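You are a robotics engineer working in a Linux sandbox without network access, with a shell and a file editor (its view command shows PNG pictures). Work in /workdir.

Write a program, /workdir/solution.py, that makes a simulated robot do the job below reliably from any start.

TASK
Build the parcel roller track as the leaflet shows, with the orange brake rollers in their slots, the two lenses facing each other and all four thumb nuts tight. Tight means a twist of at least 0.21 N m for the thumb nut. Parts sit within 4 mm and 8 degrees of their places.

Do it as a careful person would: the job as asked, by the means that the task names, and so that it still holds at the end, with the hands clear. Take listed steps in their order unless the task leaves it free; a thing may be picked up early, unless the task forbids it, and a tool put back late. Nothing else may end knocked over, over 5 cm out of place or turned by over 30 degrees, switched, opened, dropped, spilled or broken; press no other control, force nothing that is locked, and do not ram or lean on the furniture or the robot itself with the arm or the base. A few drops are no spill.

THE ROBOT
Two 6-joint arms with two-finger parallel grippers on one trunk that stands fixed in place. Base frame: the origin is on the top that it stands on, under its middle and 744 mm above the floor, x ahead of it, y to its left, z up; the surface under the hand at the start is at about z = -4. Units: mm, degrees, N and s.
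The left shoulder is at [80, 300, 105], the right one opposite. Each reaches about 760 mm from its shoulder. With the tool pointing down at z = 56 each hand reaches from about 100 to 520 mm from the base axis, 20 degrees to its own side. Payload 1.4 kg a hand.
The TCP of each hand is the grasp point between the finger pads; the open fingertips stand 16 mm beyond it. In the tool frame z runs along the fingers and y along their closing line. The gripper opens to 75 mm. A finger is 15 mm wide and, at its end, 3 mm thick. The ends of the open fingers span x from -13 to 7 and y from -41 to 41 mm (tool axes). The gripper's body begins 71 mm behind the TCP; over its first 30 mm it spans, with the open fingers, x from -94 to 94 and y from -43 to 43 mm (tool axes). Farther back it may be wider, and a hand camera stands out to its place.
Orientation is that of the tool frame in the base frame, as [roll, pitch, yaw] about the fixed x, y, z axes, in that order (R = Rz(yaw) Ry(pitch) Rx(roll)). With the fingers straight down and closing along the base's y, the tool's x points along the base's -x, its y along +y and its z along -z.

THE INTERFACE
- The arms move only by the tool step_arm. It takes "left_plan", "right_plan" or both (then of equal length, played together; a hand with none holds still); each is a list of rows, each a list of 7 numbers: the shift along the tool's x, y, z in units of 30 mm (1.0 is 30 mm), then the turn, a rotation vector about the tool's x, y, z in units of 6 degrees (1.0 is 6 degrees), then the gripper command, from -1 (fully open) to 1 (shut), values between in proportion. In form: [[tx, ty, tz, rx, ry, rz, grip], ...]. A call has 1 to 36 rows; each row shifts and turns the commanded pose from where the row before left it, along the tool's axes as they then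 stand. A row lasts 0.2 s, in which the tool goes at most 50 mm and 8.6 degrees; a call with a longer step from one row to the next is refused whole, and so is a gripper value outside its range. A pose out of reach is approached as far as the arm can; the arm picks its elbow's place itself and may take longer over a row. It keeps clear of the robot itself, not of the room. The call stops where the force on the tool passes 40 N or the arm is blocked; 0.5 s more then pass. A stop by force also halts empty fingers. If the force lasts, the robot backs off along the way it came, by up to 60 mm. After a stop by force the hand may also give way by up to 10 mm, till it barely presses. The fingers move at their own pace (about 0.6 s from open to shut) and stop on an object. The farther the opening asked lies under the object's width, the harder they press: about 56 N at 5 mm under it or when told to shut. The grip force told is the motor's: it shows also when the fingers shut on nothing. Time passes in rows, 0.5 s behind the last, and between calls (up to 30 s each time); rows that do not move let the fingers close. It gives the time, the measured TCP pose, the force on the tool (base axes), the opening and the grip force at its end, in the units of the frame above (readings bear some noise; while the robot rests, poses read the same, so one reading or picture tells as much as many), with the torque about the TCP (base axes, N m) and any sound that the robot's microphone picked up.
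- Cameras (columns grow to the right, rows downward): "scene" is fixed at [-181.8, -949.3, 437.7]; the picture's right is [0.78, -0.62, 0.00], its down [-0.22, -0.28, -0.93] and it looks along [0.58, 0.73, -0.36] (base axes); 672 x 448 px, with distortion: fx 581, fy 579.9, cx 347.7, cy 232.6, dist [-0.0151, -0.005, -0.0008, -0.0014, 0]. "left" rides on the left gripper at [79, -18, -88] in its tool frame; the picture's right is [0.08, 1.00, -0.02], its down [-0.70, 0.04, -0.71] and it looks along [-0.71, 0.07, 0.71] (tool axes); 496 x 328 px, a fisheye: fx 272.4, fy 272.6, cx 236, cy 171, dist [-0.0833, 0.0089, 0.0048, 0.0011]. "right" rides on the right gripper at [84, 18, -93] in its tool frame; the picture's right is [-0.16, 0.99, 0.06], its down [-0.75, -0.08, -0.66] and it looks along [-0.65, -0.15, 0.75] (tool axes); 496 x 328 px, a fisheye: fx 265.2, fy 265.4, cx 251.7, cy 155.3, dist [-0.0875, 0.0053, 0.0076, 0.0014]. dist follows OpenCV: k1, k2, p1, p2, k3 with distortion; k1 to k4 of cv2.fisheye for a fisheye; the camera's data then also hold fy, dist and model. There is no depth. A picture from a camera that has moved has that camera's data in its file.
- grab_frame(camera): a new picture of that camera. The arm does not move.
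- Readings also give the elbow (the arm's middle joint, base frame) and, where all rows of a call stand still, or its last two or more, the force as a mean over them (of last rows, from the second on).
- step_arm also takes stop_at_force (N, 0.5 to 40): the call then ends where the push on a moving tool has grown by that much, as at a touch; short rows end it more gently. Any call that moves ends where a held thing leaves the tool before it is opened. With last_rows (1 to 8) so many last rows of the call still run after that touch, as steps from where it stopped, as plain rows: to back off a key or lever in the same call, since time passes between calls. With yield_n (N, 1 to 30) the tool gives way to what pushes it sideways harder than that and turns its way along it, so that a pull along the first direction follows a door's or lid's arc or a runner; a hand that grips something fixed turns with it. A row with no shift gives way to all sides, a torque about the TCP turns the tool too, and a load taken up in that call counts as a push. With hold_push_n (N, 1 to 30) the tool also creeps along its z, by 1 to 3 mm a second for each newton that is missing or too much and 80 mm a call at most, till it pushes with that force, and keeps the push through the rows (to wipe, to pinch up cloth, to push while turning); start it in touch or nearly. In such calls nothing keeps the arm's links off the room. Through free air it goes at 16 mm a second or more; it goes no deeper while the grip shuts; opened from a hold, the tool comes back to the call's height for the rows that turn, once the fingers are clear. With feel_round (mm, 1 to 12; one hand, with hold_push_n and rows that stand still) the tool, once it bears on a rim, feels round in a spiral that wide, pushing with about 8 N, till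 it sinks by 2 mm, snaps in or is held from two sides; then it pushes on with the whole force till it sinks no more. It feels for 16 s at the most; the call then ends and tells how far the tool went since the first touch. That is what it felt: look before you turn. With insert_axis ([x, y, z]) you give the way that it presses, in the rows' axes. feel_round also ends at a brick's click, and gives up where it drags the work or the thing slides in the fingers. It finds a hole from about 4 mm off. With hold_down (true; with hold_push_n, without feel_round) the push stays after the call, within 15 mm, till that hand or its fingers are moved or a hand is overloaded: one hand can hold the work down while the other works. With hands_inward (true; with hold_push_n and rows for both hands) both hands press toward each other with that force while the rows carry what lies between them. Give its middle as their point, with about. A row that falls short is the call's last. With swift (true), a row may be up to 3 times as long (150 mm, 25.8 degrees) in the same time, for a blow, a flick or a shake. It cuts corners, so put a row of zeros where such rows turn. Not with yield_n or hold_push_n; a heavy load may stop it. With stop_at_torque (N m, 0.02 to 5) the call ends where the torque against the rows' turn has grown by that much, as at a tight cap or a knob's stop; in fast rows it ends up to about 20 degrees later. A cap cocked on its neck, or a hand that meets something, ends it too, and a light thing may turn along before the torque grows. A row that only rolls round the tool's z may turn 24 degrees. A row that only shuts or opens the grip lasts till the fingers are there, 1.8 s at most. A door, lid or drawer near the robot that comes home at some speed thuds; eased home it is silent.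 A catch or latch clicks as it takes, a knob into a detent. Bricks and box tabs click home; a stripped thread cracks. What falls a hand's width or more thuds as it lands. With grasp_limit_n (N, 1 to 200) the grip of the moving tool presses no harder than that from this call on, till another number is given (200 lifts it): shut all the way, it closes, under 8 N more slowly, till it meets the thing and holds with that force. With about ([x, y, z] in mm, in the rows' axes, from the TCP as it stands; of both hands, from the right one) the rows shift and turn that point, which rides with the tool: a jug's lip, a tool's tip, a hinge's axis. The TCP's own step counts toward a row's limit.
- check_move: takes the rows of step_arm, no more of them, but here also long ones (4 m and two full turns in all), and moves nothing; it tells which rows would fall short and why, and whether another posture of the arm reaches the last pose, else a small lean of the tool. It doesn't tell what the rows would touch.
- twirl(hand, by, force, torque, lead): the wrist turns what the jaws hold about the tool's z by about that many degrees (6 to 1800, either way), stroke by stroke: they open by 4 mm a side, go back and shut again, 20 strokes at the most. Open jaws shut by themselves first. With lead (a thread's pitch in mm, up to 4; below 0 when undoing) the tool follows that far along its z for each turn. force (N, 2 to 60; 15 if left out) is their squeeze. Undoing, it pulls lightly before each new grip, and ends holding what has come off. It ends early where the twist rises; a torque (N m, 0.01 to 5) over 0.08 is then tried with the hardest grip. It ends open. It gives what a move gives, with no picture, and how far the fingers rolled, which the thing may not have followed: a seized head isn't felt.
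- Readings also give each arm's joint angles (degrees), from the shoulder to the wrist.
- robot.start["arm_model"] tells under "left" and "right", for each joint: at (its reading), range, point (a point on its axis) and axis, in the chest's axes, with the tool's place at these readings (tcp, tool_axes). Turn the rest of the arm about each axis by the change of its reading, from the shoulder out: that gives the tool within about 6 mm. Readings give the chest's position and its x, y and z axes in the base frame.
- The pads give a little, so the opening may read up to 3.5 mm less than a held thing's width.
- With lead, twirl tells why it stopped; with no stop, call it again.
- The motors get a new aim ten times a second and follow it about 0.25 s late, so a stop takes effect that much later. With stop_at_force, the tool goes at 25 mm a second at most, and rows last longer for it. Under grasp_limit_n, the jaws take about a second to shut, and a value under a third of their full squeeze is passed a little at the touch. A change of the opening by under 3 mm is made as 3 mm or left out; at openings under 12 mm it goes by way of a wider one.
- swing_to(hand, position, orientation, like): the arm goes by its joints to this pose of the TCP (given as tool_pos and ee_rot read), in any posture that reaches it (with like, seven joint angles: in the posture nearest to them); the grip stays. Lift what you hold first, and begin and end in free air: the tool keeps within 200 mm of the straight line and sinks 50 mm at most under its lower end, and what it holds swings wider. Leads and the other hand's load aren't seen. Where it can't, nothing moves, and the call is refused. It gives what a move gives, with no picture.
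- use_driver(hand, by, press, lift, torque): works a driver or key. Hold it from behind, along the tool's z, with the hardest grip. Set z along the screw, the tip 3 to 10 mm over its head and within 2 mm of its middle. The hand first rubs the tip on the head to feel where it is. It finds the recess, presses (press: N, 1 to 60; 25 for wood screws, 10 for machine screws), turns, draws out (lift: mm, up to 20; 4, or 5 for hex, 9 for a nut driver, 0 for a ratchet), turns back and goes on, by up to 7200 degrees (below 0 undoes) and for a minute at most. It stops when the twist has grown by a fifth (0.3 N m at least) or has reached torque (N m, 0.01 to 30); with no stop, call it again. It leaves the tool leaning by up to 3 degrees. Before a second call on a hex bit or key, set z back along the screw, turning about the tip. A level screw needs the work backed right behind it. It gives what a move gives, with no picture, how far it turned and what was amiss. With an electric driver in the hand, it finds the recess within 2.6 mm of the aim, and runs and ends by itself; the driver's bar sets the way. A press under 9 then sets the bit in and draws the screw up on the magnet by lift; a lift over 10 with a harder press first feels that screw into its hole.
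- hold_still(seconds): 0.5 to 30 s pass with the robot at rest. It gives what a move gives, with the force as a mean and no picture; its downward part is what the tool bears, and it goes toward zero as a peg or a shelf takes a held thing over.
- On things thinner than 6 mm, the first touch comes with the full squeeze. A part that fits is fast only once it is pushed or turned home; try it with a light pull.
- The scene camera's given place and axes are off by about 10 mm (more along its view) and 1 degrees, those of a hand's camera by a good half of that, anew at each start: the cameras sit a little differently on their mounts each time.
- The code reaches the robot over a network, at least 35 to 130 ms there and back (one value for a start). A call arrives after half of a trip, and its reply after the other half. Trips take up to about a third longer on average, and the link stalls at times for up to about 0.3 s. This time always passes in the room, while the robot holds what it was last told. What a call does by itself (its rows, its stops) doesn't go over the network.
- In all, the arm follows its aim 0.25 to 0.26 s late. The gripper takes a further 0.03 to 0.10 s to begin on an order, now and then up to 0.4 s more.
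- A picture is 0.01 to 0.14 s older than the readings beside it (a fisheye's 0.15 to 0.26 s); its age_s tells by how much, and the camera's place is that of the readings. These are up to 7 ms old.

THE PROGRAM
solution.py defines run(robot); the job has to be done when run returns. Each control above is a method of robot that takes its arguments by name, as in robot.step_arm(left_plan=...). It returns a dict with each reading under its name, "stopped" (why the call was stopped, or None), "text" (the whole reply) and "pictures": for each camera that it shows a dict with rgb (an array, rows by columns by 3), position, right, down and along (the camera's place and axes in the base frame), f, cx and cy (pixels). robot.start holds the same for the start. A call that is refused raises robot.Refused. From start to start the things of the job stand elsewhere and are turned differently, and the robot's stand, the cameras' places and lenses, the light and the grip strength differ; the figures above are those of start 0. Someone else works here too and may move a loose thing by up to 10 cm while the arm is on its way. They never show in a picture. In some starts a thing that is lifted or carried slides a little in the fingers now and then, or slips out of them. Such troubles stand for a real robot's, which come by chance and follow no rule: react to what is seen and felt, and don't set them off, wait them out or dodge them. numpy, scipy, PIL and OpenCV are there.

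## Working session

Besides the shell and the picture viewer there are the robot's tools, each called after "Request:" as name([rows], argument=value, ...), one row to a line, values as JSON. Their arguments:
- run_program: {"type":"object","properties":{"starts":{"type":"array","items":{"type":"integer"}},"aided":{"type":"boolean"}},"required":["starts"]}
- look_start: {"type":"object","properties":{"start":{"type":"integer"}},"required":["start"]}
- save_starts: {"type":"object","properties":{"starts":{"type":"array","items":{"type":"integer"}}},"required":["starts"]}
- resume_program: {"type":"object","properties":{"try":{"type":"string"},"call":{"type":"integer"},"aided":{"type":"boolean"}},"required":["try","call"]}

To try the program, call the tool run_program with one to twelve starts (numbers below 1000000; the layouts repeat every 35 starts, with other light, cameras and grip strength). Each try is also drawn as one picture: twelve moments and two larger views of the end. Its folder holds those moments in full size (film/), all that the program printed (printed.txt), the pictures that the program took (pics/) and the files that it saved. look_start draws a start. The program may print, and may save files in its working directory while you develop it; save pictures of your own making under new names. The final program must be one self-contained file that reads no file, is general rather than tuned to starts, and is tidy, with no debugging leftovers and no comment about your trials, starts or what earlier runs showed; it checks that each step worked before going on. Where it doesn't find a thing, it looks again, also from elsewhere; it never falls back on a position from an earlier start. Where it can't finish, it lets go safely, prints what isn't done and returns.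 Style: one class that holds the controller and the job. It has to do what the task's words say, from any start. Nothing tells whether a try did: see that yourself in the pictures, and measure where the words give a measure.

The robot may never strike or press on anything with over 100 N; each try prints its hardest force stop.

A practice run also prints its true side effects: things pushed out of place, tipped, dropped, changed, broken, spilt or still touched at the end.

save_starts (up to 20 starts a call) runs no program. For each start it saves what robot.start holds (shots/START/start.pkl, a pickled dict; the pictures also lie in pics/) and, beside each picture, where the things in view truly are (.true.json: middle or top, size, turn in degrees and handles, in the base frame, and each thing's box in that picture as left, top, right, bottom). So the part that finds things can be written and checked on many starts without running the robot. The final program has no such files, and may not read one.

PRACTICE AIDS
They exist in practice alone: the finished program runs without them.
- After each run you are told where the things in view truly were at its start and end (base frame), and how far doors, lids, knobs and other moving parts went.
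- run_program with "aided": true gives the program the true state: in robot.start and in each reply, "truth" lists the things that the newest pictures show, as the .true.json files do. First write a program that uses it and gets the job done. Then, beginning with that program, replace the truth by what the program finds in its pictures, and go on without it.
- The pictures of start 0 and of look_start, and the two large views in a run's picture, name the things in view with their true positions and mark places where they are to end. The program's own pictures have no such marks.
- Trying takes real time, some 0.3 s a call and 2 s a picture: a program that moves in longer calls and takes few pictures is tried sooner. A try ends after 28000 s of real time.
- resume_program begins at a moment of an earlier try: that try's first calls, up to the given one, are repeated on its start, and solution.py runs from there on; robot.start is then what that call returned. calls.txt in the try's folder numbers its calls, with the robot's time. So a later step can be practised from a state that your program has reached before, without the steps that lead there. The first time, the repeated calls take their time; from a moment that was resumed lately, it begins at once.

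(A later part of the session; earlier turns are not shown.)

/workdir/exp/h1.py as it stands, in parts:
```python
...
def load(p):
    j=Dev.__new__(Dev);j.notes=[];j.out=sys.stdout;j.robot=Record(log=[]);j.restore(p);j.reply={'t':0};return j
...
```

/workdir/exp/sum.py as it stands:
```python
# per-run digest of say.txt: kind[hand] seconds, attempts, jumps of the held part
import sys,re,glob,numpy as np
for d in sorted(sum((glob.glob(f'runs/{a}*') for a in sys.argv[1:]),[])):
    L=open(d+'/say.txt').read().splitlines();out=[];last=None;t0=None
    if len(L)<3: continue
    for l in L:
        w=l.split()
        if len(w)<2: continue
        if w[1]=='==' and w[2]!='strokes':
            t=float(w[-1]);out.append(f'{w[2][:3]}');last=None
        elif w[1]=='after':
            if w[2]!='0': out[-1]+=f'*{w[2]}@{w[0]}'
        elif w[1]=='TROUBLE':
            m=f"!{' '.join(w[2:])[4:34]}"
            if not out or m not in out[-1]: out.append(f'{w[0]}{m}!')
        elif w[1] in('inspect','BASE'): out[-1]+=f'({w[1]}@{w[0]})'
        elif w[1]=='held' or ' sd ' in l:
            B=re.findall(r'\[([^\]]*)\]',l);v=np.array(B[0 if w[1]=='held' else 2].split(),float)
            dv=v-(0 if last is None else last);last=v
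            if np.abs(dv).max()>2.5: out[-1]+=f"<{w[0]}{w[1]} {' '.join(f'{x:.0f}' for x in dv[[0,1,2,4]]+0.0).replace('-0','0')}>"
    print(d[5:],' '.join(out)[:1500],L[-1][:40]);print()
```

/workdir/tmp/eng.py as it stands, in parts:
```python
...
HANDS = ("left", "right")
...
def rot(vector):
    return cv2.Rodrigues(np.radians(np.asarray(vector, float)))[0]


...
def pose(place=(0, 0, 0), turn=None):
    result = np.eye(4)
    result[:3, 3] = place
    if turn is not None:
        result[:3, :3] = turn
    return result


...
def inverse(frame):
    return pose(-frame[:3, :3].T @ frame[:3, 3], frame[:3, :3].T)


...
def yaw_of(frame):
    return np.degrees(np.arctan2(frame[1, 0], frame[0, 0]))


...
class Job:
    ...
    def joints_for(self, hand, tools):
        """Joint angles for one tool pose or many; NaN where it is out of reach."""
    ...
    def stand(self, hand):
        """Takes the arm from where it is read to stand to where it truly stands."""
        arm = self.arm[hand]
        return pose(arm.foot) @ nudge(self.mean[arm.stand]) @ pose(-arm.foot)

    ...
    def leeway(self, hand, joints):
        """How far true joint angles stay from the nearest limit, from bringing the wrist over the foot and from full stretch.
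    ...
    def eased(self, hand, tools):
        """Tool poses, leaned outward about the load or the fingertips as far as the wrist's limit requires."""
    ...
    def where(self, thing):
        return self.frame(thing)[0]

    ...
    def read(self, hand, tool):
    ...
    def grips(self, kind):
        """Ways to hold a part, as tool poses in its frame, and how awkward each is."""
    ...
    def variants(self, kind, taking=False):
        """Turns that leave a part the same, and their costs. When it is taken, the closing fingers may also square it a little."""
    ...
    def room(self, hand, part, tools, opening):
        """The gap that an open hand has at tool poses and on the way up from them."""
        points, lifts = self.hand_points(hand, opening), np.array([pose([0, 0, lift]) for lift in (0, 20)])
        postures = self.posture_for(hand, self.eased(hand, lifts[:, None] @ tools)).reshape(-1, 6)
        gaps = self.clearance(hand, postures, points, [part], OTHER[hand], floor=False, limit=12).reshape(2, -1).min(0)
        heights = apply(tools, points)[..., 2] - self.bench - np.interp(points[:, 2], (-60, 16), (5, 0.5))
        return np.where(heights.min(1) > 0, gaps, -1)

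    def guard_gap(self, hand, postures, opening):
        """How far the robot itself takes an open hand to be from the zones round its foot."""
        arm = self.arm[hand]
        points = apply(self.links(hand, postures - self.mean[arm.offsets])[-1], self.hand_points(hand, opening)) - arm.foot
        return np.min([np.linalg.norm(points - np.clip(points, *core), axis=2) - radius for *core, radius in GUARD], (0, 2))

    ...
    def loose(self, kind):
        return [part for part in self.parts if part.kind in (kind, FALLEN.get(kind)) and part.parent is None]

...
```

Request:
run_program(starts=[182,188,192,191,190,185,180,227])

```text
start 182: the program ran to its end; ended at 2449 s after 1194 calls; force stops 0; side effects: none; picture: runs/042_start182/film.png
truly, at the start (base frame, mm): track base middle [282.0, 73.0, 35.0], turned -82.0 degrees; slotted rail middle [449.0, 321.0, 11.0], turned -88.0 degrees; guide bar middle [527.0, 152.0, 4.0], turned -82.0 degrees; slotted rail middle [458.0, -160.0, 11.0], turned -91.0 degrees; guide bar middle [527.0, -155.0, 4.0], turned -82.0 degrees; roller middle [249.0, 507.0, 14.0], turned -71.0 degrees; roller middle [330.0, -350.0, 14.0], turned -89.0 degrees; roller middle [288.0, 397.0, 14.0], turned -71.0 degrees; roller middle [326.0, -177.0, 14.0], turned -89.0 degrees; brake roller middle [307.0, 342.0, 14.0], turned -71.0 degrees; roller middle [329.0, -294.0, 14.0], turned -89.0 degrees; brake roller middle [268.0, 452.0, 14.0], turned -71.0 degrees; roller middle [327.0, -235.0, 14.0], turned -89.0 degrees; end stop middle [233.0, -422.0, 38.0], turned 120.0 degrees; light sensor middle [183.0, 592.0, 19.0], turned -79.0 degrees; reflector middle [550.0, 408.0, 19.0], turned -60.0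 degrees
truly, at the end (base frame, mm): track base middle [282.0, 73.0, 35.0], turned -82.0 degrees; slotted rail middle [351.0, 83.0, 24.0], turned -82.0 degrees; guide bar middle [212.0, 63.0, 52.0], turned -82.0 degrees; slotted rail middle [213.0, 64.0, 24.0], turned -82.0 degrees; guide bar middle [351.0, 83.0, 52.0], turned -82.0 degrees; roller middle [268.0, 163.0, 32.0], turned -82.0 degrees; roller middle [289.0, 20.0, 32.0], turned -82.0 degrees; roller middle [265.0, 199.0, 32.0], turned -82.0 degrees; roller middle [278.0, 92.0, 32.0], turned -82.0 degrees; brake roller middle [286.0, 56.0, 32.0], turned -82.0 degrees; roller middle [300.0, -53.0, 32.0], turned -82.0 degrees; brake roller middle [297.0, -16.0, 32.0], turned -82.0 degrees; roller middle [274.0, 127.0, 32.0], turned -82.0 degrees; end stop middle [308.0, -114.0, 45.0], turned 98.0 degrees; light sensor middle [188.0, 248.0, 61.0], turned -82.0 degrees; reflector middle [325.0, 267.0, 61.0], turned -81.0 degrees
Mishap: the rail isn't where it should be
Mishap: the rail isn't where it should be
The track is built.

start 188: the program ran to its end; ended at 2736 s after 1377 calls; force stops 0; side effects: none; picture: runs/042_start188/film.png
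truly, at the start (base frame, mm): track base middle [233.0, 183.0, 31.0], turned -89.0 degrees; slotted rail middle [411.0, 403.0, 8.0], turned -94.0 degrees; guide bar middle [474.0, 455.0, 1.0], turned -99.0 degrees; slotted rail middle [440.0, -54.0, 8.0], turned -84.0 degrees; guide bar middle [491.0, -49.0, 1.0], turned -89.0 degrees; roller middle [228.0, 616.0, 11.0], turned -118.0 degrees; roller middle [329.0, -255.0, 11.0], turned -89.0 degrees; roller middle [174.0, 513.0, 11.0], turned -118.0 degrees; roller middle [326.0, -81.0, 11.0], turned -89.0 degrees; brake roller middle [147.0, 461.0, 11.0], turned -118.0 degrees; roller middle [328.0, -197.0, 11.0], turned -89.0 degrees; brake roller middle [201.0, 564.0, 11.0], turned -118.0 degrees; roller middle [327.0, -139.0, 11.0], turned -89.0 degrees; end stop middle [215.0, -343.0, 34.0], turned 75.0 degrees; light sensor middle [329.0, 633.0, 16.0], turned 41.0 degrees; reflector middle [193.0, 707.0, 16.0], turned 68.0 degrees
truly, at the end (base frame, mm): track base middle [233.0, 183.0, 31.0], turned -89.0 degrees; slotted rail middle [163.0, 183.0, 21.0], turned 91.0 degrees; guide bar middle [302.0, 184.0, 48.0], turned 91.0 degrees; slotted rail middle [302.0, 184.0, 21.0], turned -89.0 degrees; guide bar middle [163.0, 183.0, 48.0], turned -89.0 degrees; roller middle [229.0, 309.0, 29.0], turned 91.0 degrees; roller middle [236.0, 56.0, 29.0], turned -89.0 degrees; roller middle [231.0, 274.0, 29.0], turned -89.0 degrees; roller middle [231.0, 237.0, 29.0], turned -89.0 degrees; brake roller middle [235.0, 93.0, 29.0], turned -89.0 degrees; roller middle [234.0, 202.0, 29.0], turned -89.0 degrees; brake roller middle [232.0, 165.0, 29.0], turned 91.0 degrees; roller middle [235.0, 129.0, 29.0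], turned -89.0 degrees; end stop middle [235.0, -3.0, 41.0], turned 90.0 degrees; light sensor middle [162.0, 368.0, 57.0], turned -89.0 degrees; reflector middle [299.0, 370.0, 57.0], turned -89.0 degrees
Mishap: the rail isn't where it should be
The track is built.

start 192: the program ran to its end; ended at 2896 s after 1412 calls; force stops 0; side effects: none; picture: runs/042_start192/film.png
truly, at the start (base frame, mm): track base middle [326.0, 74.0, 38.0], turned -82.0 degrees; slotted rail middle [428.0, 276.0, 12.0], turned 103.0 degrees; guide bar middle [485.0, 340.0, 5.0], turned -76.0 degrees; slotted rail middle [488.0, -121.0, 12.0], turned -88.0 degrees; guide bar middle [562.0, -155.0, 5.0], turned -86.0 degrees; roller middle [269.0, 507.0, 16.0], turned -82.0 degrees; roller middle [384.0, -358.0, 15.0], turned -82.0 degrees; roller middle [285.0, 383.0, 16.0], turned -82.0 degrees; roller middle [359.0, -172.0, 15.0], turned -82.0 degrees; brake roller middle [293.0, 321.0, 16.0], turned -82.0 degrees; roller middle [376.0, -296.0, 15.0], turned -82.0 degrees; brake roller middle [277.0, 445.0, 16.0], turned -82.0 degrees; roller middle [368.0, -234.0, 15.0], turned -82.0 degrees; end stop middle [500.0, -427.0, 41.0], turned 122.0 degrees; light sensor middle [105.0, 410.0, 21.0], turned 9.0 degrees; reflector middle [586.0, 462.0, 21.0], turned -140.0 degrees
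truly, at the end (base frame, mm): track base middle [326.0, 74.0, 38.0], turned -82.0 degrees; slotted rail middle [399.0, 84.0, 26.0], turned 98.0 degrees; guide bar middle [400.0, 83.0, 55.0], turned -82.0 degrees; slotted rail middle [252.0, 64.0, 26.0], turned -82.0 degrees; guide bar middle [252.0, 63.0, 55.0], turned -82.0 degrees; roller middle [311.0, 169.0, 35.0], turned -82.0 degrees; roller middle [342.0, -62.0, 35.0], turned -82.0 degrees; roller middle [306.0, 208.0, 35.0], turned -82.0 degrees; roller middle [316.0, 130.0, 35.0], turned -82.0 degrees; brake roller middle [336.0, -22.0, 35.0], turned -82.0 degrees; roller middle [321.0, 92.0, 35.0], turned -82.0 degrees; brake roller middle [326.0, 54.0, 35.0], turned -82.0 degrees; roller middle [331.0, 16.0, 35.0], turned -82.0 degrees; end stop middle [353.0, -125.0, 49.0], turned 98.0 degrees; light sensor middle [226.0, 261.0, 65.0], turned -82.0 degrees; reflector middle [373.0, 281.0, 65.0], turned -82.0 degrees
Mishap: the nut isn't where it should be
The track is built.

start 191: the program ran to its end; ended at 2541 s after 1219 calls; force stops 0; side effects: none; picture: runs/042_start191/film.png
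truly, at the start (base frame, mm): track base middle [254.0, 31.0, 41.0], turned -86.0 degrees; slotted rail middle [378.0, 302.0, 16.0], turned -83.0 degrees; guide bar middle [421.0, 265.0, 9.0], turned -84.0 degrees; slotted rail middle [404.0, -140.0, 16.0], turned 92.0 degrees; guide bar middle [466.0, -163.0, 9.0], turned -84.0 degrees; roller middle [223.0, 498.0, 19.0], turned -94.0 degrees; roller middle [293.0, -399.0, 19.0], turned -84.0 degrees; roller middle [215.0, 377.0, 19.0], turned -94.0 degrees; roller middle [274.0, -218.0, 19.0], turned -84.0 degrees; brake roller middle [211.0, 316.0, 19.0], turned -94.0 degrees; roller middle [287.0, -339.0, 19.0], turned -84.0 degrees; brake roller middle [219.0, 438.0, 19.0], turned -94.0 degrees; roller middle [280.0, -278.0, 19.0], turned -84.0 degrees; end stop middle [262.0, -480.0, 44.0], turned 118.0 degrees; light sensor middle [471.0, 514.0, 25.0], turned 126.0 degrees; reflector middle [-19.0, 276.0, 25.0], turned 19.0 degrees
truly, at the end (base frame, mm): track base middle [254.0, 30.0, 41.0], turned -86.0 degrees; slotted rail middle [325.0, 36.0, 30.0], turned 94.0 degrees; guide bar middle [326.0, 36.0, 58.0], turned -86.0 degrees; slotted rail middle [181.0, 25.0, 30.0], turned 94.0 degrees; guide bar middle [182.0, 24.0, 58.0], turned -86.0 degrees; roller middle [245.0, 163.0, 38.0], turned -86.0 degrees; roller middle [259.0, -26.0, 38.0], turned -86.0 degrees; roller middle [248.0, 125.0, 38.0], turned -86.0 degrees; roller middle [254.0, 50.0, 38.0], turned -86.0 degrees; brake roller middle [262.0, -64.0, 38.0], turned 94.0 degrees; roller middle [265.0, -102.0, 38.0], turned -86.0 degrees; brake roller middle [257.0, 12.0, 38.0], turned -86.0 degrees; roller middle [251.0, 88.0, 38.0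], turned -86.0 degrees; end stop middle [262.0, -480.0, 44.0], turned 118.0 degrees; light sensor middle [471.0, 514.0, 25.0], turned 126.0 degrees; reflector middle [-19.0, 276.0, 25.0], turned 19.0 degrees
Mishap: the reflector can't be taken from where it lies
Mishap: the reflector can't be taken from where it lies
Mishap: the reflector can't be taken from where it lies
Mishap: the reflector can't be taken from where it lies
Mishap: the reflector can't be taken from where it lies
Mishap: the reflector can't be taken from where it lies
Mishap: the reflector can't be taken from where it lies
Mishap: the reflector can't be taken from where it lies
Mishap: the reflector can't be taken from where it lies
Mishap: the reflector can't be taken from where it lies
Mishap: the reflector can't be taken from where it lies
Mishap: the reflector can't be taken from where it lies
Not done: reflector, sensor, stop

start 190: the program ran to its end; ended at 2749 s after 1421 calls; force stops 0; side effects: none; picture: runs/042_start190/film.png
truly, at the start (base frame, mm): track base middle [286.0, -190.0, 39.0], turned -101.0 degrees; slotted rail middle [474.0, 95.0, 16.0], turned 82.0 degrees; guide bar middle [519.0, 12.0, 9.0], turned -101.0 degrees; slotted rail middle [380.0, -381.0, 16.0], turned -102.0 degrees; guide bar middle [429.0, -439.0, 9.0], turned -102.0 degrees; roller middle [353.0, 283.0, 19.0], turned -87.0 degrees; roller middle [195.0, -587.0, 19.0], turned -101.0 degrees; roller middle [359.0, 169.0, 19.0], turned -87.0 degrees; roller middle [226.0, -420.0, 19.0], turned -101.0 degrees; brake roller middle [362.0, 111.0, 19.0], turned -87.0 degrees; roller middle [205.0, -531.0, 19.0], turned -101.0 degrees; brake roller middle [356.0, 226.0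, 19.0], turned -87.0 degrees; roller middle [216.0, -474.0, 19.0], turned -101.0 degrees; end stop middle [190.0, -669.0, 42.0], turned -126.0 degrees; light sensor middle [292.0, 351.0, 24.0], turned 49.0 degrees; reflector middle [249.0, 65.0, 24.0], turned -14.0 degrees
truly, at the end (base frame, mm): track base middle [286.0, -190.0, 39.0], turned -101.0 degrees; slotted rail middle [218.0, -178.0, 29.0], turned 79.0 degrees; guide bar middle [353.0, -204.0, 56.0], turned -101.0 degrees; slotted rail middle [352.0, -203.0, 29.0], turned 79.0 degrees; guide bar middle [218.0, -178.0, 56.0], turned -101.0 degrees; roller middle [303.0, -103.0, 37.0], turned -100.0 degrees; roller middle [277.0, -243.0, 37.0], turned -101.0 degrees; roller middle [309.0, -68.0, 37.0], turned -101.0 degrees; roller middle [297.0, -139.0, 37.0], turned -101.0 degrees; brake roller middle [284.0, -208.0, 37.0], turned -101.0 degrees; roller middle [264.0, -314.0, 37.0], turned -101.0 degrees; brake roller middle [271.0, -278.0, 37.0], turned 79.0 degrees; roller middle [290.0, -173.0, 37.0], turned -101.0 degrees; end stop middle [252.0, -371.0, 49.0], turned -101.0 degrees; light sensor middle [253.0, 2.0, 65.0], turned -99.0 degrees; reflector middle [386.0, -23.0, 65.0], turned -101.0 degrees
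Mishap: the bar isn't where it should be
The track is built.

start 185: the program ran to its end; ended at 2769 s after 1415 calls; force stops 0; side effects: none; picture: runs/042_start185/film.png
truly, at the start (base frame, mm): track base middle [327.0, 3.0, 36.0], turned -75.0 degrees; slotted rail middle [412.0, 266.0, 11.0], turned -76.0 degrees; guide bar middle [468.0, 273.0, 4.0], turned -83.0 degrees; slotted rail middle [509.0, -163.0, 11.0], turned -81.0 degrees; guide bar middle [577.0, -139.0, 4.0], turned -68.0 degrees; roller middle [210.0, 425.0, 14.0], turned -74.0 degrees; roller middle [448.0, -409.0, 14.0], turned -75.0 degrees; roller middle [244.0, 307.0, 14.0], turned -74.0 degrees; roller middle [401.0, -233.0, 14.0], turned -75.0 degrees; brake roller middle [261.0, 249.0, 14.0], turned -74.0 degrees; roller middle [432.0, -351.0, 14.0], turned -75.0 degrees; brake roller middle [227.0, 366.0, 14.0], turned -74.0 degrees; roller middle [416.0, -292.0, 14.0], turned -75.0 degrees; end stop middle [400.0, -521.0, 39.0], turned 137.0 degrees; light sensor middle [133.0, 180.0, 19.0], turned -173.0 degrees; reflector middle [156.0, 497.0, 19.0], turned 80.0 degrees
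truly, at the end (base frame, mm): track base middle [327.0, 3.0, 36.0], turned -75.0 degrees; slotted rail middle [397.0, 21.0, 25.0], turned -75.0 degrees; guide bar middle [398.0, 21.0, 53.0], turned -75.0 degrees; slotted rail middle [257.0, -16.0, 25.0], turned 105.0 degrees; guide bar middle [257.0, -17.0, 53.0], turned -75.0 degrees; roller middle [293.0, 131.0, 33.0], turned -75.0 degrees; roller middle [344.0, -51.0, 33.0], turned -75.0 degrees; roller middle [303.0, 94.0, 33.0], turned -75.0 degrees; roller middle [324.0, 21.0, 33.0], turned -75.0 degrees; brake roller middle [334.0, -15.0, 33.0], turned -75.0 degrees; roller middle [312.0, 58.0, 33.0], turned -75.0 degrees; brake roller middle [354.0, -88.0, 33.0], turned 105.0 degrees; roller middle [361.0, -126.0, 33.0], turned -75.0 degrees; end stop middle [378.0, -186.0, 46.0], turned 105.0 degrees; light sensor middle [207.0, 173.0, 63.0], turned -75.0 degrees; reflector middle [347.0, 210.0, 63.0], turned -75.0 degrees
The track is built.

start 180: the program ran to its end; ended at 2566 s after 1282 calls; force stops 0; side effects: none; picture: runs/042_start180/film.png
truly, at the start (base frame, mm): track base middle [353.0, -126.0, 36.0], turned -80.0 degrees; slotted rail middle [460.0, 137.0, 13.0], turned -74.0 degrees; guide bar middle [512.0, 138.0, 6.0], turned -79.0 degrees; slotted rail middle [510.0, -268.0, 13.0], turned 99.0 degrees; guide bar middle [586.0, -269.0, 6.0], turned -77.0 degrees; roller middle [270.0, 295.0, 16.0], turned -111.0 degrees; roller middle [428.0, -532.0, 16.0], turned -83.0 degrees; roller middle [230.0, 190.0, 16.0], turned -111.0 degrees; roller middle [406.0, -364.0, 16.0], turned -83.0 degrees; brake roller middle [209.0, 137.0, 16.0], turned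 -111.0 degrees; roller middle [421.0, -476.0, 16.0], turned -83.0 degrees; brake roller middle [250.0, 242.0, 16.0], turned -111.0 degrees; roller middle [414.0, -420.0, 16.0], turned -83.0 degrees; end stop middle [439.0, -624.0, 39.0], turned 65.0 degrees; light sensor middle [178.0, 348.0, 21.0], turned 62.0 degrees; reflector middle [401.0, 433.0, 21.0], turned 138.0 degrees
truly, at the end (base frame, mm): track base middle [353.0, -126.0, 36.0], turned -80.0 degrees; slotted rail middle [286.0, -137.0, 25.0], turned -80.0 degrees; guide bar middle [286.0, -138.0, 52.0], turned -80.0 degrees; slotted rail middle [419.0, -114.0, 25.0], turned 100.0 degrees; guide bar middle [419.0, -116.0, 52.0], turned 100.0 degrees; roller middle [336.0, -39.0, 33.0], turned -80.0 degrees; roller middle [371.0, -247.0, 33.0], turned -80.0 degrees; roller middle [330.0, -5.0, 33.0], turned -80.0 degrees; roller middle [348.0, -108.0, 33.0], turned -80.0 degrees; brake roller middle [365.0, -212.0, 33.0], turned -80.0 degrees; roller middle [359.0, -178.0, 33.0], turned -80.0 degrees; brake roller middle [353.0, -143.0, 33.0], turned 99.0 degrees; roller middle [342.0, -74.0, 33.0], turned -80.0 degrees; end stop middle [383.0, -304.0, 45.0], turned 100.0 degrees; light sensor middle [257.0, 41.0, 60.0], turned -80.0 degrees; reflector middle [389.0, 63.0, 60.0], turned -81.0 degrees
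Mishap: the bar isn't where it should be
The track is built.

start 227: the program ran to its end; ended at 2609 s after 1280 calls; force stops 0; side effects: none; picture: runs/042_start227/film.png
truly, at the start (base frame, mm): track base middle [326.0, 74.0, 38.0], turned -82.0 degrees; slotted rail middle [428.0, 276.0, 12.0], turned 103.0 degrees; guide bar middle [485.0, 340.0, 5.0], turned -76.0 degrees; slotted rail middle [488.0, -121.0, 12.0], turned -88.0 degrees; guide bar middle [562.0, -155.0, 5.0], turned -86.0 degrees; roller middle [269.0, 507.0, 16.0], turned -82.0 degrees; roller middle [384.0, -358.0, 15.0], turned -82.0 degrees; roller middle [285.0, 383.0, 16.0], turned -82.0 degrees; roller middle [359.0, -172.0, 15.0], turned -82.0 degrees; brake roller middle [293.0, 321.0, 16.0], turned -82.0 degrees; roller middle [376.0, -296.0, 15.0], turned -82.0 degrees; brake roller middle [277.0, 445.0, 16.0], turned -82.0 degrees; roller middle [368.0, -234.0, 15.0], turned -82.0 degrees; end stop middle [500.0, -427.0, 41.0], turned 122.0 degrees; light sensor middle [105.0, 410.0, 21.0], turned 9.0 degrees; reflector middle [586.0, 462.0, 21.0], turned -140.0 degrees
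truly, at the end (base frame, mm): track base middle [326.0, 74.0, 38.0], turned -82.0 degrees; slotted rail middle [400.0, 84.0, 26.0], turned 98.0 degrees; guide bar middle [401.0, 84.0, 55.0], turned -83.0 degrees; slotted rail middle [252.0, 64.0, 26.0], turned -82.0 degrees; guide bar middle [252.0, 63.0, 55.0], turned -82.0 degrees; roller middle [315.0, 170.0, 35.0], turned -82.0 degrees; roller middle [345.0, -61.0, 35.0], turned -82.0 degrees; roller middle [310.0, 209.0, 35.0], turned -82.0 degrees; roller middle [325.0, 93.0, 35.0], turned -82.0 degrees; brake roller middle [329.0, 55.0, 35.0], turned -82.0 degrees; roller middle [320.0, 132.0, 35.0], turned -82.0 degrees; brake roller middle [339.0, -22.0, 35.0], turned -82.0 degrees; roller middle [336.0, 16.0, 35.0], turned -82.0 degrees; end stop middle [354.0, -125.0, 49.0], turned 98.0 degrees; light sensor middle [227.0, 262.0, 65.0], turned -83.0 degrees; reflector middle [373.0, 281.0, 65.0], turned -82.0 degrees
Mishap: the left arm was stopped on its way
Mishap: the reflector isn't where it should be
The track is built.
```

```bash
cd /workdir; python3 exp/sum.py 042 | cut -c1-700; grep -n -A12 "== reflector" runs/042_start191/say.txt | head -40 | cut -c1-220; grep -B6 -A6 "TROUBLE" runs/042_start227/say.txt | cut -c1-260; grep -A8 "== reflector" runs/035_start156/say.txt | cut -c1-200 | head -30
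```

```text
042_start180 rai rai rol rol rol rol rol rol bra bra bar bar 484!bar isn't where it should be! bar nut nut nut nut rak nut ref(inspect@1209) sen(inspect@1240) sto(inspect@1276) 1282 real 3778.39 cpu 168.14

042_start182 rai rai 166!rail isn't where it should be! rai 186!rail isn't where it should be! rai rol rol rol rol rol rol bra bra bar bar nut nut nut nut ref(inspect@1105) sen<1143down 0 10 2 0>(inspect@1149) sto(inspect@1188) 1194 real 3172.15 cpu 176.26

042_start185 rai<132hover -6 0 0 0> rai rol rol rol rol rol rol bra bra bar bar nut nut<708held -4 1 -1 1>*2@748 nut<898held -3 0 0 0>*2@945 nut rak nut rak nut rak nut rak nut rak nut rak nut<1135held -4 0 1 4><1165watch2 3 0 0 0><1178down 5 0 -1 1>*2@1187 ref(inspect@1340) sen(inspect@1369) sto<1381held 3 0 1 -1>(inspect@1409) 1415 real 3781.87 cpu 185.81

042_start188 rai rai 167!rail isn't where it should be! rai rol rol rol rol rol rol bra bra bar bar nut nut nut nut ref(inspect@1282) sen sen(inspect@1333) sto(inspect@1371) 1377 real 3798.47 cpu 179.35

042_start190 rai rai rol rol rol rol rol rol bra bra bra bar bar 484!bar isn't where it should be! bar<521watch2 4 0 -1 0>*2@582 nut nut nut nut rak<1169held 0 -1 0 0>*1@1199 ref(inspect@1342) sen(inspect@1376) sto(inspect@1417) 1421 real 4198.1 cpu 194.63

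042_start191 rai rai rol rol rol rol rol rol bra bra bar bar nut*2@554 nut nut nut*1@961 ref 1054!reflector can't be taken from ! ref 1067!reflector can't be taken from ! ref 1076!reflector can't be taken from ! ref 1095!reflector can't be taken from ! ref 1111!reflector can't be taken from ! ref 1126!reflector can't be taken from ! ref 1143!reflector can't be taken from ! ref 1159!reflector can't be taken from ! ref 1175!reflector can't be taken from ! ref 1185!reflector can't be taken from ! ref 1200!reflector can't be taken from ! ref 1217!reflector can't be taken from ! 1219 real 3408.64 cpu 195.54

042_start192 rai rai*2@238 rol rol rol rol rol rol bra bra bar*2@584 bar nut nut nut 952!nut isn't where it should be! nut nut ref(inspect@1313) sen sen(inspect@1366) sto(inspect@1406) 1412 real 4235.44 cpu 172.97

042_start227 rai rai rol rol rol rol rol rol bra bra bar bar<472held 1 0 0 -3> nut nut nut<829held -4 0 0 -1>*1@864 nut ref 1127!left arm was stopped on its wa! ref 1131!reflector isn't where it shoul! ref ref(inspect@1197) sen(inspect@1236) sto(inspect@1276) 1280 real 3733.81 cpu 175.18

349:1054 == reflector left inf [ 0.81  0.   -0.59] [-5.66  0.   41.86] [-17.75 275.46] to [-185.   69.] True t 2143.5
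350-1054 TROUBLE the reflector can't be taken from where it lies
351-1064 find [('reflector', 0.62)]
352-1064 lens 2 None [0. 0. 0. 0.]
353-1064 lens 3 None [0. 0. 0. 0.]
354-1064 lens 1 None [0. 0. 0. 0.]
355-1064 lens 1 None [0. 0. 0. 0.]
356-1064 lens 2 None [0. 0. 0. 0.]
357-1064 lens 1 None [0. 0. 0. 0.]
358-1064 lens 2 None [0. 0. 0. 0.]
359-1067 lens 2 0.84 [0. 0. 0. 0.]
360:1067 == reflector left inf [ 0.81  0.   -0.59] [-5.66  0.   41.86] [-16.21 275.38] to [-185.   69.] True t 2173.1
361-1067 TROUBLE the reflector can't be taken from where it lies
362-1073 find [('reflector', 0.28)]
363-1073 lens 3 None [ 0.   -0.01  0.    0.8 ]
364-1073 lens 3 None [ 0.   -0.01  0.    0.8 ]
365-1073 lens 3 None [ 0.   -0.01  0.    0.8 ]
366-1076 lens 3 0.94 [ 0.   -0.01  0.    2.16]
367:1076 == reflector left inf [ 0.81  0.   -0.59] [-5.66  0.   41.87] [-16.62 273.48] to [-185.   69.] True t 2195.7
368-1076 TROUBLE the reflector can't be taken from where it lies
369-1089 find [('reflector', 0.47)]
370-1089 lens 0 None [ 0.   -0.05 -0.67  0.  ]
371-1089 lens 1 None [ 0.   -0.05 -0.67  0.  ]
372-1089 lens 3 None [ 0.   -0.05 -0.67  0.  ]
373-1092 lens 1 0.63 [ 0.   -0.05 -0.67  1.49]
374-1092 lens 3 0.63 [ 0.   -0.05 -0.67  1.49]
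375-1095 lens 3 0.89 [ 0.   -0.05 -0.67  3.05]
376:1095 == reflector left inf [ 0.81  0.   -0.59] [-5.66  0.   41.88] [-17.43 272.15] to [-185.   69.] True t 2239.0
377-1095 TROUBLE the reflector can't be taken from where it lies
378-1108 find [('reflector', 0.64)]
379-1108 lens 2 None [ 0.   -0.35  0.    0.  ]
380-1111 lens 0 0.89 [ 0.   -0.35  0.    1.4 ]
381-1111 lens 3 0.89 [ 0.   -0.35  0.    1.4 ]
382-1111 lens 3 0.89 [ 0.   -0.35  0.    1.4 ]
383-1111 lens 3 0.89 [ 0.   -0.35  0.    1.4 ]
384-1111 lens 3 0.89 [ 0.   -0.35  0.    1.4 ]
385-1111 lens 3 0.89 [ 0.   -0.35  0.    1.4 ]
386-1111 lens 3 0.89 [ 0.   -0.35  0.    1.4 ]
387:1111 == reflector left inf [ 0.81  0.   -0.59] [-5.66  0.   41.88] [-18.04 272.56] to [-185.   69.] True t 2270.9
388-1111 TROUBLE the reflector can't be taken from where it lies
1117 wrench [-0.39, 0.36, 0.41] [-0.6, 0.8, 0.0] [ 0.06  0.65 -1.16  0.23 -0.17  3.03]
1118 wrench [0.06, -0.15, 0.48] [-4.1, -2.3, -0.2] [ 0.04  0.48 -0.87 -0.06 -0.13  3.25]
1119 wrench [0.09, -0.2, 0.53] [-3.2, -2.4, 0.5] [ 0.07  0.6  -1.07  0.08 -0.05  3.34]
1122   nut 0.71 1.01 [-0.33 14.67  0.    0.    0.    1.09]
1123 == reflector left 14.37 [-0.   -0.5  -0.87] [ 0.    3.5  44.85] [589.48 455.84] to [-185.   69.] True t 2321.2
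1126 EXTRA step_arm {'left hand out of reach, approached as far as the arm can': "row 18 (row 18: the arm can't take that pose from this posture; short by 10.0 mm and 1.0 degrees)"}
1127 TROUBLE the left arm was stopped on its way
1127 == reflector left 5.85 [-0.67  0.   -0.74] [ 4.68 -0.   43.99] [589.48 455.84] to [431.56 365.78] False t 2334.4
1131 TROUBLE the reflector isn't where it should be
1141 find [('reflector', 0.36)]
1144 lens 1 0.85 [ 0.    4.9  -1.22  0.  ]
1144 == reflector left 5.87 [-0.67  0.   -0.74] [ 4.68  0.   43.99] [587.78 454.84] to [449.76 270.16] False t 2360.5
1154 at grip 0.97 [ 0.59  0.19  0.5   0.35 -0.08  0.27]
1155 width 25.1 25.86
1157 held 0.96 [-0.7  -0.2   0.79  0.21 -1.26 -0.43]
1015 == reflector left 12.63 [ 0.78 -0.   -0.63] [-5.44  0.   42.2 ] [-19.55 273.95] to [389.14 275.39] False t 2094.7
1026 at grip 0.97 [-0.13  0.49 -1.15 -0.66  0.77  0.5 ]
1027 width 24.4 25.2
1029 held 0.98 [-0.41  0.12 -0.75  0.03 -0.2  -0.15]
1029 TROUBLE no clear way for the left arm
1040 == reflector left 1.9 [ 0.    0.21 -0.98] [-0.   -1.46 44.64] [404.42 211.55] to [-185.   69.] True t 2156.9
1047 at grip 0.82 [-0.41  1.15 -0.19  0.39  0.34 -0.07]
1048 width 24.4 25.2
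1050 held 0.96 [ 0.07 -0.34 -0.09 -0.51 -0.11  0.53]
1053 hover [-0.9 -1.6 52.7 -0.9 -1.6 52.7] sd 0.6 sh [0.82 0.53] [ 0.  -0.3 -0.4 -0.5 -0.1  0.5] [-0.  -0.1 -0.1] [-0.6, -0.2, -0.9]
1055 near [ 3.8 -1.  32.6  3.8 -0.9 32.3] sd 0.6 sh [0.81 0.45] [ 0.1 -0.2 -0.3 -0.4 -0.1  0.6] [-0.  -0.1 -0.1] [-0.9, -0.9, 0.2]
1058 set [-0.1 -0.2 27.2 -0.1 -0.1 27.6] sd 0.8 sh [0.74 0.48] [-0.  -0.4 -0.2 -0.6  0.1  0.7] [-0. -0. -0.] [0.4, -0.3, -0.8]
1059 in [-0.2 -0.6 20.7 -0.3 -0.1 21.7] sd 0.9 sh [0.74 0.48] [-0.  -0.4 -0.2 -0.6  0.1  0.7] [-0. -0. -0.] [0.3, -0.5, 0.0]
1061 sunk16 [ 1.2 -2.  16.8  1.2 -2.  16.7] sd 0.6 sh [0.8  0.47] [-0.1 -0.3 -0.3 -0.5  0.1  0.7] [-0.  -0.1 -0.1] [-0.8, 0.5, 0.9]
```

```bash
cd /workdir; ls runs/042_start191/cp_*refl* runs/035_start156/cp_*refl*; cat > exp/g10.py <<'EOF'
exec(open('exp/h1.py').read().split("def one")[0])
for p in [sorted(glob.glob('runs/042_start191/cp_*_reflector.pkl'))[0],sorted(glob.glob('runs/035_start156/cp_*_reflector.pkl'))[0]]:
    j=load(p);b=j.loose('reflector')[0];F=j.where(b);print(p,F[:3,3],yaw_of(F),j.size,j.mean[j.arm['left'].offsets],j.mean[j.arm['left'].stand],j.mean[j.arm['right'].offsets],j.mean[j.arm['right'].stand])
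    turns,extra=j.variants('reflector',True);G,aw=j.grips('reflector')
    T=(F@turns[:,None]@G).reshape(-1,4,4)
    for h in HANDS:
        q=j.joints_for(h,inverse(j.stand(h))@T);lw=j.leeway(h,q);ok=np.flatnonzero(lw>-2)
        print(h,len(ok))
        for i in ok[np.argsort(-lw[ok])][:12]:
            r=j.eased(h,pose([0,0,25])@T[i]);print(i//len(G),i%len(G),T[i][:3,2],q[i],round(lw[i],1),round(j.leeway(h,j.joints_for(h,inverse(j.stand(h))@r)),1),j.room(h,b,T[[i]],24*j.size+8),j.guard_gap(h,q[[i]],33))
EOF
OMP_NUM_THREADS=1 python3 exp/g10.py
```

```text
runs/035_start156/cp_1015_reflector.pkl
runs/035_start156/cp_1040_reflector.pkl
runs/035_start156/cp_1070_reflector.pkl
runs/035_start156/cp_1107_reflector.pkl
runs/042_start191/cp_1054_reflector.pkl
runs/042_start191/cp_1067_reflector.pkl
runs/042_start191/cp_1078_reflector.pkl
runs/042_start191/cp_1097_reflector.pkl
runs/042_start191/cp_1111_reflector.pkl
runs/042_start191/cp_1128_reflector.pkl
runs/042_start191/cp_1143_reflector.pkl
runs/042_start191/cp_1159_reflector.pkl
runs/042_start191/cp_1175_reflector.pkl
runs/042_start191/cp_1185_reflector.pkl
runs/042_start191/cp_1202_reflector.pklTraceback (most recent call last):
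  File "/workdir/exp/g10.py", line 3, in <module>
    j=load(p);b=j.loose('reflector')[0];F=j.where(b);print(p,F[:3,3],yaw_of(F),j.size,j.mean[j.arm['left'].offsets],j.mean[j.arm['left'].stand],j.mean[j.arm['right'].offsets],j.mean[j.arm['right'].stand])
                ~~~~~~~~~~~~~~~~~~~~^^^
IndexError: list index out of range
```

View /workdir/runs/042_start191/film.png

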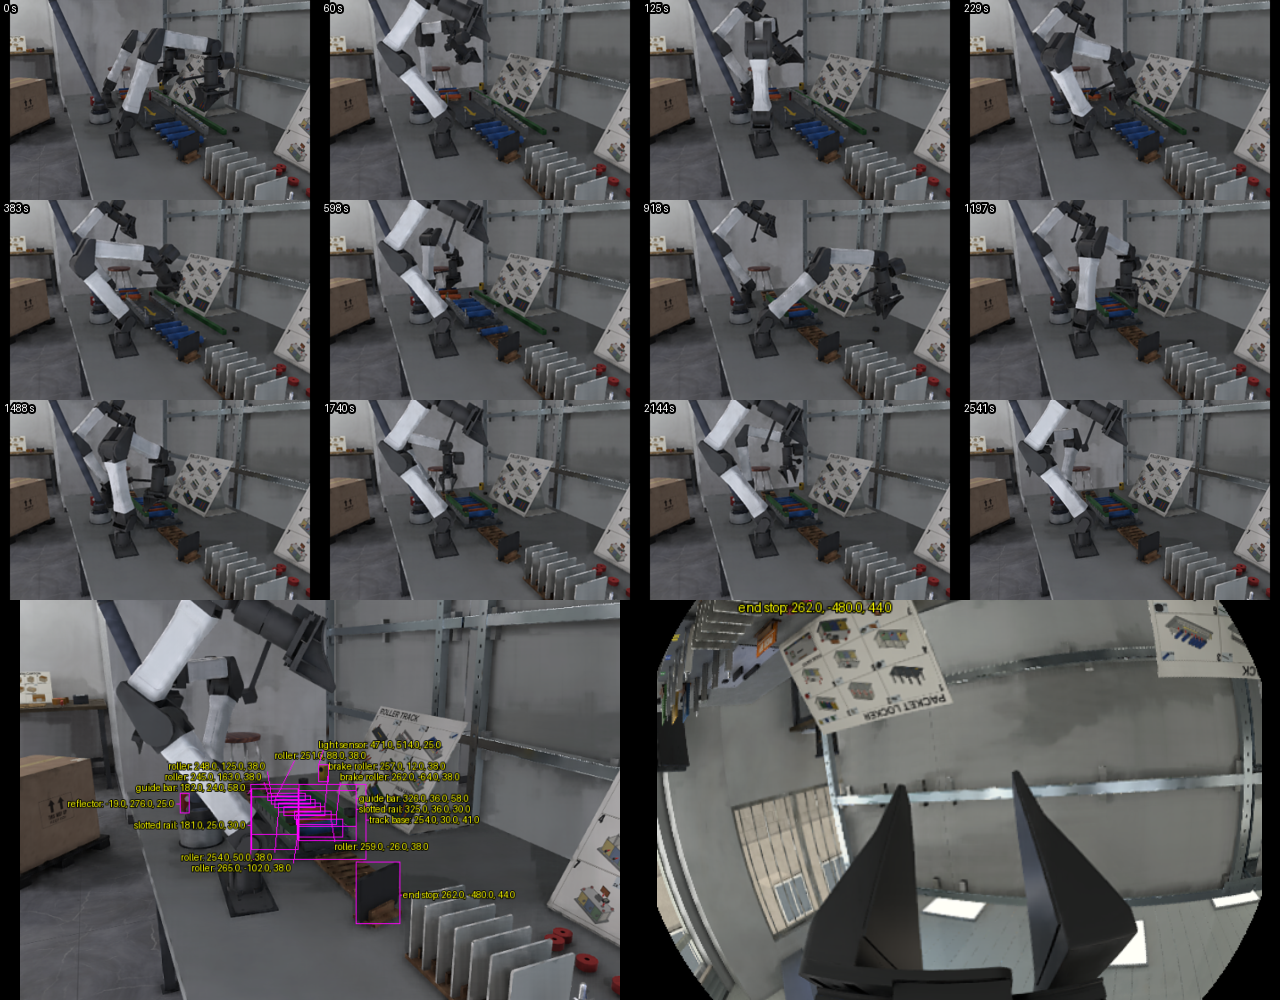

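```bash
cd /workdir; sed -i "s#sorted(glob.glob('runs/042_start191/cp_\*_reflector.pkl'))\[0\]#sorted(glob.glob('runs/042_start191/cp_*_nut.pkl'))[-1]#" exp/g10.py; OMP_NUM_THREADS=1 python3 exp/g10.py
```

```text
runs/042_start191/cp_0961_nut.pkl [-18.12 275.21  -0.13] 26.824663090952356 1.0486554198917295 [-0.92 -0.02 -0.11  3.74 -1.81 -4.16] [16.37  2.   -1.37 -0.4  -0.19  0.  ] [ 0.65 -0.24  0.07 -4.57  1.58  2.42] [-16.43  -0.99   1.96  -0.24  -0.45   0.  ]
left 130
2 90 [-0.47  0.62 -0.63] [-88.42   8.29 148.55  68.7   27.12 -24.23] 16.8 9.0 [-16.45] [-42.39]
2 91 [-0.49  0.64 -0.59] [-87.65  12.27 147.95  68.7   27.74 -22.21] 16.8 9.1 [-1.] [-43.43]
2 89 [-0.45  0.59 -0.67] [-89.31   4.31 149.1   68.76  26.46 -26.32] 16.7 8.8 [-16.03] [-39.13]
3 83 [-0.03  0.31 -0.95] [-124.38  -19.32  144.66   68.85   11.88  -38.7 ] 16.7 9.8 [-9.26] [2.09]
2 88 [-0.43  0.56 -0.71] [-90.34   0.35 149.58  68.89  25.75 -28.5 ] 16.6 8.7 [-14.99] [-38.38]
2 87 [-0.41  0.53 -0.74] [-91.53  -3.59 150.    69.08  24.98 -30.78] 16.4 8.5 [-16.68] [-35.61]
3 84 [-0.04  0.4  -0.91] [-120.89  -12.86  143.51   69.27   14.42  -34.14] 16.2 9.3 [-5.84] [5.74]
1 83 [-0.09  0.3  -0.95] [-119.26  -22.97  146.76   69.3    13.1   -44.07] 16.2 9.4 [-14.53] [-5.94]
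1 84 [-0.11  0.39 -0.91] [-115.06  -16.57  146.01   69.35   15.92  -38.72] 16.2 9.1 [-11.16] [-3.23]
1 82 [-0.06  0.2  -0.98] [-124.53  -28.88  147.34   69.42    9.66  -50.18] 16.1 9.5 [-15.57] [-7.93]
0 86 [-0.27  0.52 -0.81] [-101.99   -6.86  147.28   69.51   21.85  -32.91] 16.0 8.5 [-11.86] [-20.38]
1 85 [-0.14  0.48 -0.87] [-111.74   -9.84  145.07   69.56   18.25  -34.  ] 15.9 8.7 [-8.32] [-7.42]
right 48
0 24 [-0.35  0.69 -0.63] [ 91.43  38.86  83.51   9.13 -19.76 -16.28] 52.6 52.6 [-43.4] [297.51]
0 23 [-0.37  0.72 -0.59] [ 91.06  37.6   87.76   3.15 -20.87 -15.47] 52.6 52.5 [-38.72] [298.33]
0 25 [-0.34  0.66 -0.67] [ 91.81  40.42  78.89  15.14 -18.62 -17.01] 52.2 49.4 [-49.33] [297.1]
1 23 [-0.23  0.78 -0.59] [ 93.46  36.    90.97  -0.61 -10.63  -7.29] 50.5 50.6 [-39.61] [293.86]
1 24 [-0.22  0.75 -0.63] [ 93.66  37.24  86.71   5.41 -10.09  -7.72] 50.3 50.4 [-40.16] [292.95]
1 25 [-0.21  0.71 -0.67] [93.85 38.8  82.09 11.47 -9.53 -8.1 ] 50.1 50.2 [-41.55] [292.48]
1 26 [-0.2   0.68 -0.71] [94.05 40.68 77.06 17.61 -8.95 -8.44] 50.0 47.3 [-47.86] [292.5]
3 26 [-0.07  0.7  -0.71] [96.   40.16 78.05 16.5  -0.17  0.42] 48.0 48.0 [-44.72] [291.98]
3 25 [-0.08  0.74 -0.67] [96.01 38.28 83.08 10.35 -0.14  0.43] 48.0 48.0 [-42.42] [292.12]
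3 24 [-0.08  0.77 -0.63] [96.02 36.72 87.71  4.28 -0.11  0.45] 48.0 48.0 [-49.62] [292.74]
3 23 [-0.08  0.8  -0.59] [96.02 35.47 91.98 -1.74 -0.08  0.46] 48.0 48.0 [-42.31] [293.82]
0 26 [-0.32  0.63 -0.71] [ 92.2   42.31  73.86  21.2  -17.46 -17.65] 47.8 43.9 [-48.46] [297.14]
runs/035_start156/cp_1015_reflector.pkl [-19.55 273.95  -2.42] 18.381799444997363 1.0499302304124154 [-0.79 -0.07 -0.06  3.64 -1.8  -4.12] [15.06  0.7  -4.93 -0.32 -0.17  0.  ] [ 0.7  -0.11 -0.01 -4.58  1.55  2.36] [-17.71  -2.76   0.67  -0.23  -0.45   0.  ]
left 125
4 91 [-0.51  0.63 -0.59] [-85.93  11.18 148.73  68.8   27.98 -22.48] 16.7 8.9 [-1.] [-45.41]
4 90 [-0.49  0.6  -0.63] [-86.72   7.15 149.3   68.87  27.36 -24.54] 16.6 8.7 [-16.28] [-43.61]
4 89 [-0.47  0.57 -0.67] [-87.65   3.12 149.8   69.01  26.7  -26.67] 16.5 8.5 [-15.24] [-40.25]
4 88 [-0.45  0.55 -0.71] [-88.72  -0.89 150.24  69.22  26.   -28.89] 16.3 8.3 [-15.43] [-38.67]
1 83 [-0.04  0.31 -0.95] [-123.5   -20.23  144.84   69.27   12.09  -39.89] 16.2 9.4 [-9.34] [0.36]
3 44 [-0.04 -0.78 -0.63] [122.79   7.85 147.57  69.39 -26.74  24.13] 16.1 8.4 [-16.94] [-15.22]
3 43 [-0.03 -0.74 -0.67] [123.67   3.95 148.12  69.39 -26.07  26.19] 16.1 8.3 [-17.47] [-14.96]
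3 42 [-0.03 -0.71 -0.71] [124.68   0.07 148.61  69.45 -25.34  28.34] 16.0 8.2 [-18.13] [-14.76]
3 45 [-0.04 -0.81 -0.59] [122.04  11.75 146.97  69.46 -27.37  22.14] 16.0 8.5 [-1.] [-15.56]
4 87 [-0.42  0.52 -0.74] [-89.95  -4.87 150.61  69.47  25.23 -31.23] 16.0 8.0 [-16.26] [-35.18]
3 41 [-0.03 -0.67 -0.74] [125.85  -3.79 149.04  69.57 -24.56  30.59] 15.9 8.1 [-18.95] [-14.62]
1 82 [-0.03  0.21 -0.98] [-128.07  -26.3   145.74   69.12    8.92  -45.27] 15.9 9.8 [-13.31] [-3.17]
right 39
2 25 [-0.36  0.65 -0.67] [ 91.45  41.08  77.9   16.08 -20.34 -18.82] 51.9 48.4 [-50.15] [303.41]
2 24 [-0.38  0.68 -0.63] [ 91.04  39.52  82.51  10.09 -21.59 -18.03] 51.9 51.8 [-45.64] [303.97]
0 23 [-0.26  0.77 -0.59] [ 92.99  36.44  90.43  -0.19 -12.67  -8.83] 51.0 51.0 [-38.54] [299.08]
0 24 [-0.25  0.74 -0.63] [ 93.22  37.68  86.17   5.83 -12.01  -9.33] 50.8 50.8 [-39.2] [299.48]
2 23 [-0.39  0.71 -0.59] [ 90.63  38.26  86.77   4.11 -22.8  -17.15] 50.6 50.6 [-39.33] [304.17]
0 25 [-0.23  0.71 -0.67] [ 93.45  39.23  81.55  11.88 -11.34  -9.79] 50.5 50.6 [-43.66] [299.03]
0 26 [-0.22  0.67 -0.71] [ 93.68  41.11  76.51  18.02 -10.65 -10.2 ] 50.3 46.8 [-48.74] [298.81]
1 23 [-0.11  0.8  -0.59] [95.53 35.71 91.85 -1.82 -2.16 -1.04] 48.5 48.5 [-41.77] [298.63]
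1 24 [-0.11  0.77 -0.63] [95.56 36.95 87.59  4.21 -2.07 -1.13] 48.4 48.5 [-49.02] [298.82]
1 25 [-0.1   0.74 -0.67] [95.59 38.5  82.96 10.28 -1.99 -1.21] 48.4 48.4 [-43.04] [298.7]
1 26 [-0.1   0.7  -0.71] [95.62 40.38 77.93 16.44 -1.9  -1.29] 48.4 48.3 [-44.38] [298.34]
2 26 [-0.34  0.62 -0.71] [ 91.87  42.97  72.86  22.13 -19.07 -19.51] 46.9 43.0 [-49.06] [303.23]
```

```bash
cd /workdir; cat > exp/g10.py <<'EOF'
exec(open('exp/h1.py').read().split("def one")[0])
for p,yaw in [(sorted(glob.glob('runs/042_start191/cp_*_nut.pkl'))[-1],19),(sorted(glob.glob('runs/035_start156/cp_*_reflector.pkl'))[0],None)]:
    j=load(p);b=j.loose('reflector')[0];F=j.where(b)
    if yaw: F[:3,:3]=rot([0,0,yaw])
    print(p,F[:3,3],yaw_of(F))
    turns,extra=j.variants('reflector',True);G,aw=j.grips('reflector')
    T=(F@turns[:,None]@G).reshape(-1,4,4)
    h='left'
    q=j.joints_for(h,inverse(j.stand(h))@T);lw=j.leeway(h,q);ok=np.flatnonzero(lw>0);room=np.nan_to_num(j.room(h,b,T[ok],24*j.size+8),nan=-50)
    for k in np.argsort(-room)[:10]:
        i=ok[k];r=j.eased(h,pose([0,0,25])@T[i]);print(i//len(G),i%len(G),T[i][:3,2],q[i].round(),round(lw[i],1),round(j.leeway(h,j.joints_for(h,inverse(j.stand(h))@r)),1),room[k].round(1),j.guard_gap(h,q[[i]],33))
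EOF
OMP_NUM_THREADS=1 python3 exp/g10.py; python3 - <<'EOF'
import json,glob
import numpy as np
for d in sorted(glob.glob('/workdir/shots/*'),key=lambda d:int(d.split('/')[-1])):
    n=int(d.split('/')[-1])
    if n>=35: continue
    T={}
    for f in glob.glob(d+'/pics/*.true.json'):
        J=json.load(open(f))
        for t in (J if isinstance(J,list) else J.get('things',[])):
            if t.get('name') in('reflector','light sensor','end stop'): T[t['name']]=t.get('middle')
    o=[]
    for k,m in T.items():
        v=np.array(m[:2])-(60,300*np.sign(m[1]))
        if np.linalg.norm(v)<170 or v[0]<0: o.append((k,m[:2],int(np.linalg.norm(v)),int(np.degrees(np.arctan2(v[1],v[0])))))
    if o: print(n,o)
EOF
```

```text
runs/042_start191/cp_0961_nut.pkl [-18.12 275.21  -0.13] 19.0
0 22 [-0.76 -0.26 -0.59] [ 23.  -3. 168.  70.  -3.   2.] 0.1 2.8 -1.0 [-61.87]
0 45 [ 0.26 -0.76 -0.59] [139.  18. 139.  73. -24.  19.] 4.2 4.2 -1.0 [8.33]
1 22 [-0.8  -0.12 -0.59] [ -2.  -3. 167.  69.   9.  -7.] 0.5 3.1 -1.0 [-61.96]
0 91 [-0.26  0.76 -0.59] [-102.   17.  141.   72.   25.  -19.] 13.7 6.8 -1.0 [-27.05]
2 22 [-0.7  -0.4  -0.59] [ 47.  -3. 167.  69. -14.  10.] 1.3 3.9 -1.0 [-61.63]
2 91 [-0.4   0.7  -0.59] [-94.  15. 145.  70.  27. -21.] 15.5 8.2 -1.0 [-39.62]
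1 91 [-0.12  0.8  -0.59] [-110.   20.  137.   74.   23.  -17.] 11.7 5.2 -1.0 [-10.13]
1 45 [ 0.12 -0.8  -0.59] [131.  15. 143.  71. -26.  21.] 12.1 7.6 -1.0 [-1.11]
4 22 [-0.62 -0.52 -0.59] [ 67.  -2. 164.  68. -22.  17.] 3.6 6.1 -1.0 [-62.02]
3 91 [ 0.03  0.81 -0.59] [-117.   22.  133.   76.   20.  -15.] 9.7 3.6 -1.0 [5.37]
runs/035_start156/cp_1015_reflector.pkl [-19.55 273.95  -2.42] 18.381799444997363
0 44 [ 0.25 -0.74 -0.63] [139.  14. 140.  72. -23.  20.] 4.3 4.2 2.5 [8.02]
0 43 [ 0.23 -0.71 -0.67] [140.  11. 140.  72. -23.  22.] 3.6 3.6 1.3 [7.94]
0 42 [ 0.22 -0.67 -0.71] [140.   7. 141.  72. -22.  24.] 2.9 2.9 -0.2 [7.52]
0 41 [ 0.21 -0.63 -0.74] [141.   4. 142.  71. -21.  26.] 2.0 2.0 -0.5 [7.1]
0 22 [-0.77 -0.26 -0.59] [ 22.  -4. 168.  70.  -3.   2.] 0.2 2.9 -1.0 [-62.77]
0 45 [ 0.26 -0.77 -0.59] [138.  18. 139.  73. -24.  19.] 4.8 4.8 -1.0 [8.08]
1 22 [-0.8  -0.11 -0.59] [ -4.  -4. 167.  70.   9.  -7.] 0.7 3.4 -1.0 [-62.21]
0 91 [-0.26  0.77 -0.59] [-103.   17.  141.   72.   25.  -19.] 13.2 6.4 -1.0 [-25.9]
1 91 [-0.11  0.8  -0.59] [-110.   20.  137.   74.   23.  -17.] 11.3 4.8 -1.0 [-8.95]
2 22 [-0.71 -0.39 -0.59] [ 46.  -4. 167.  70. -14.  10.] 1.3 4.0 -1.0 [-62.24]Traceback (most recent call last):
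  File "<stdin>", line 13, in <module>
TypeError: 'NoneType' object is not subscriptable
```

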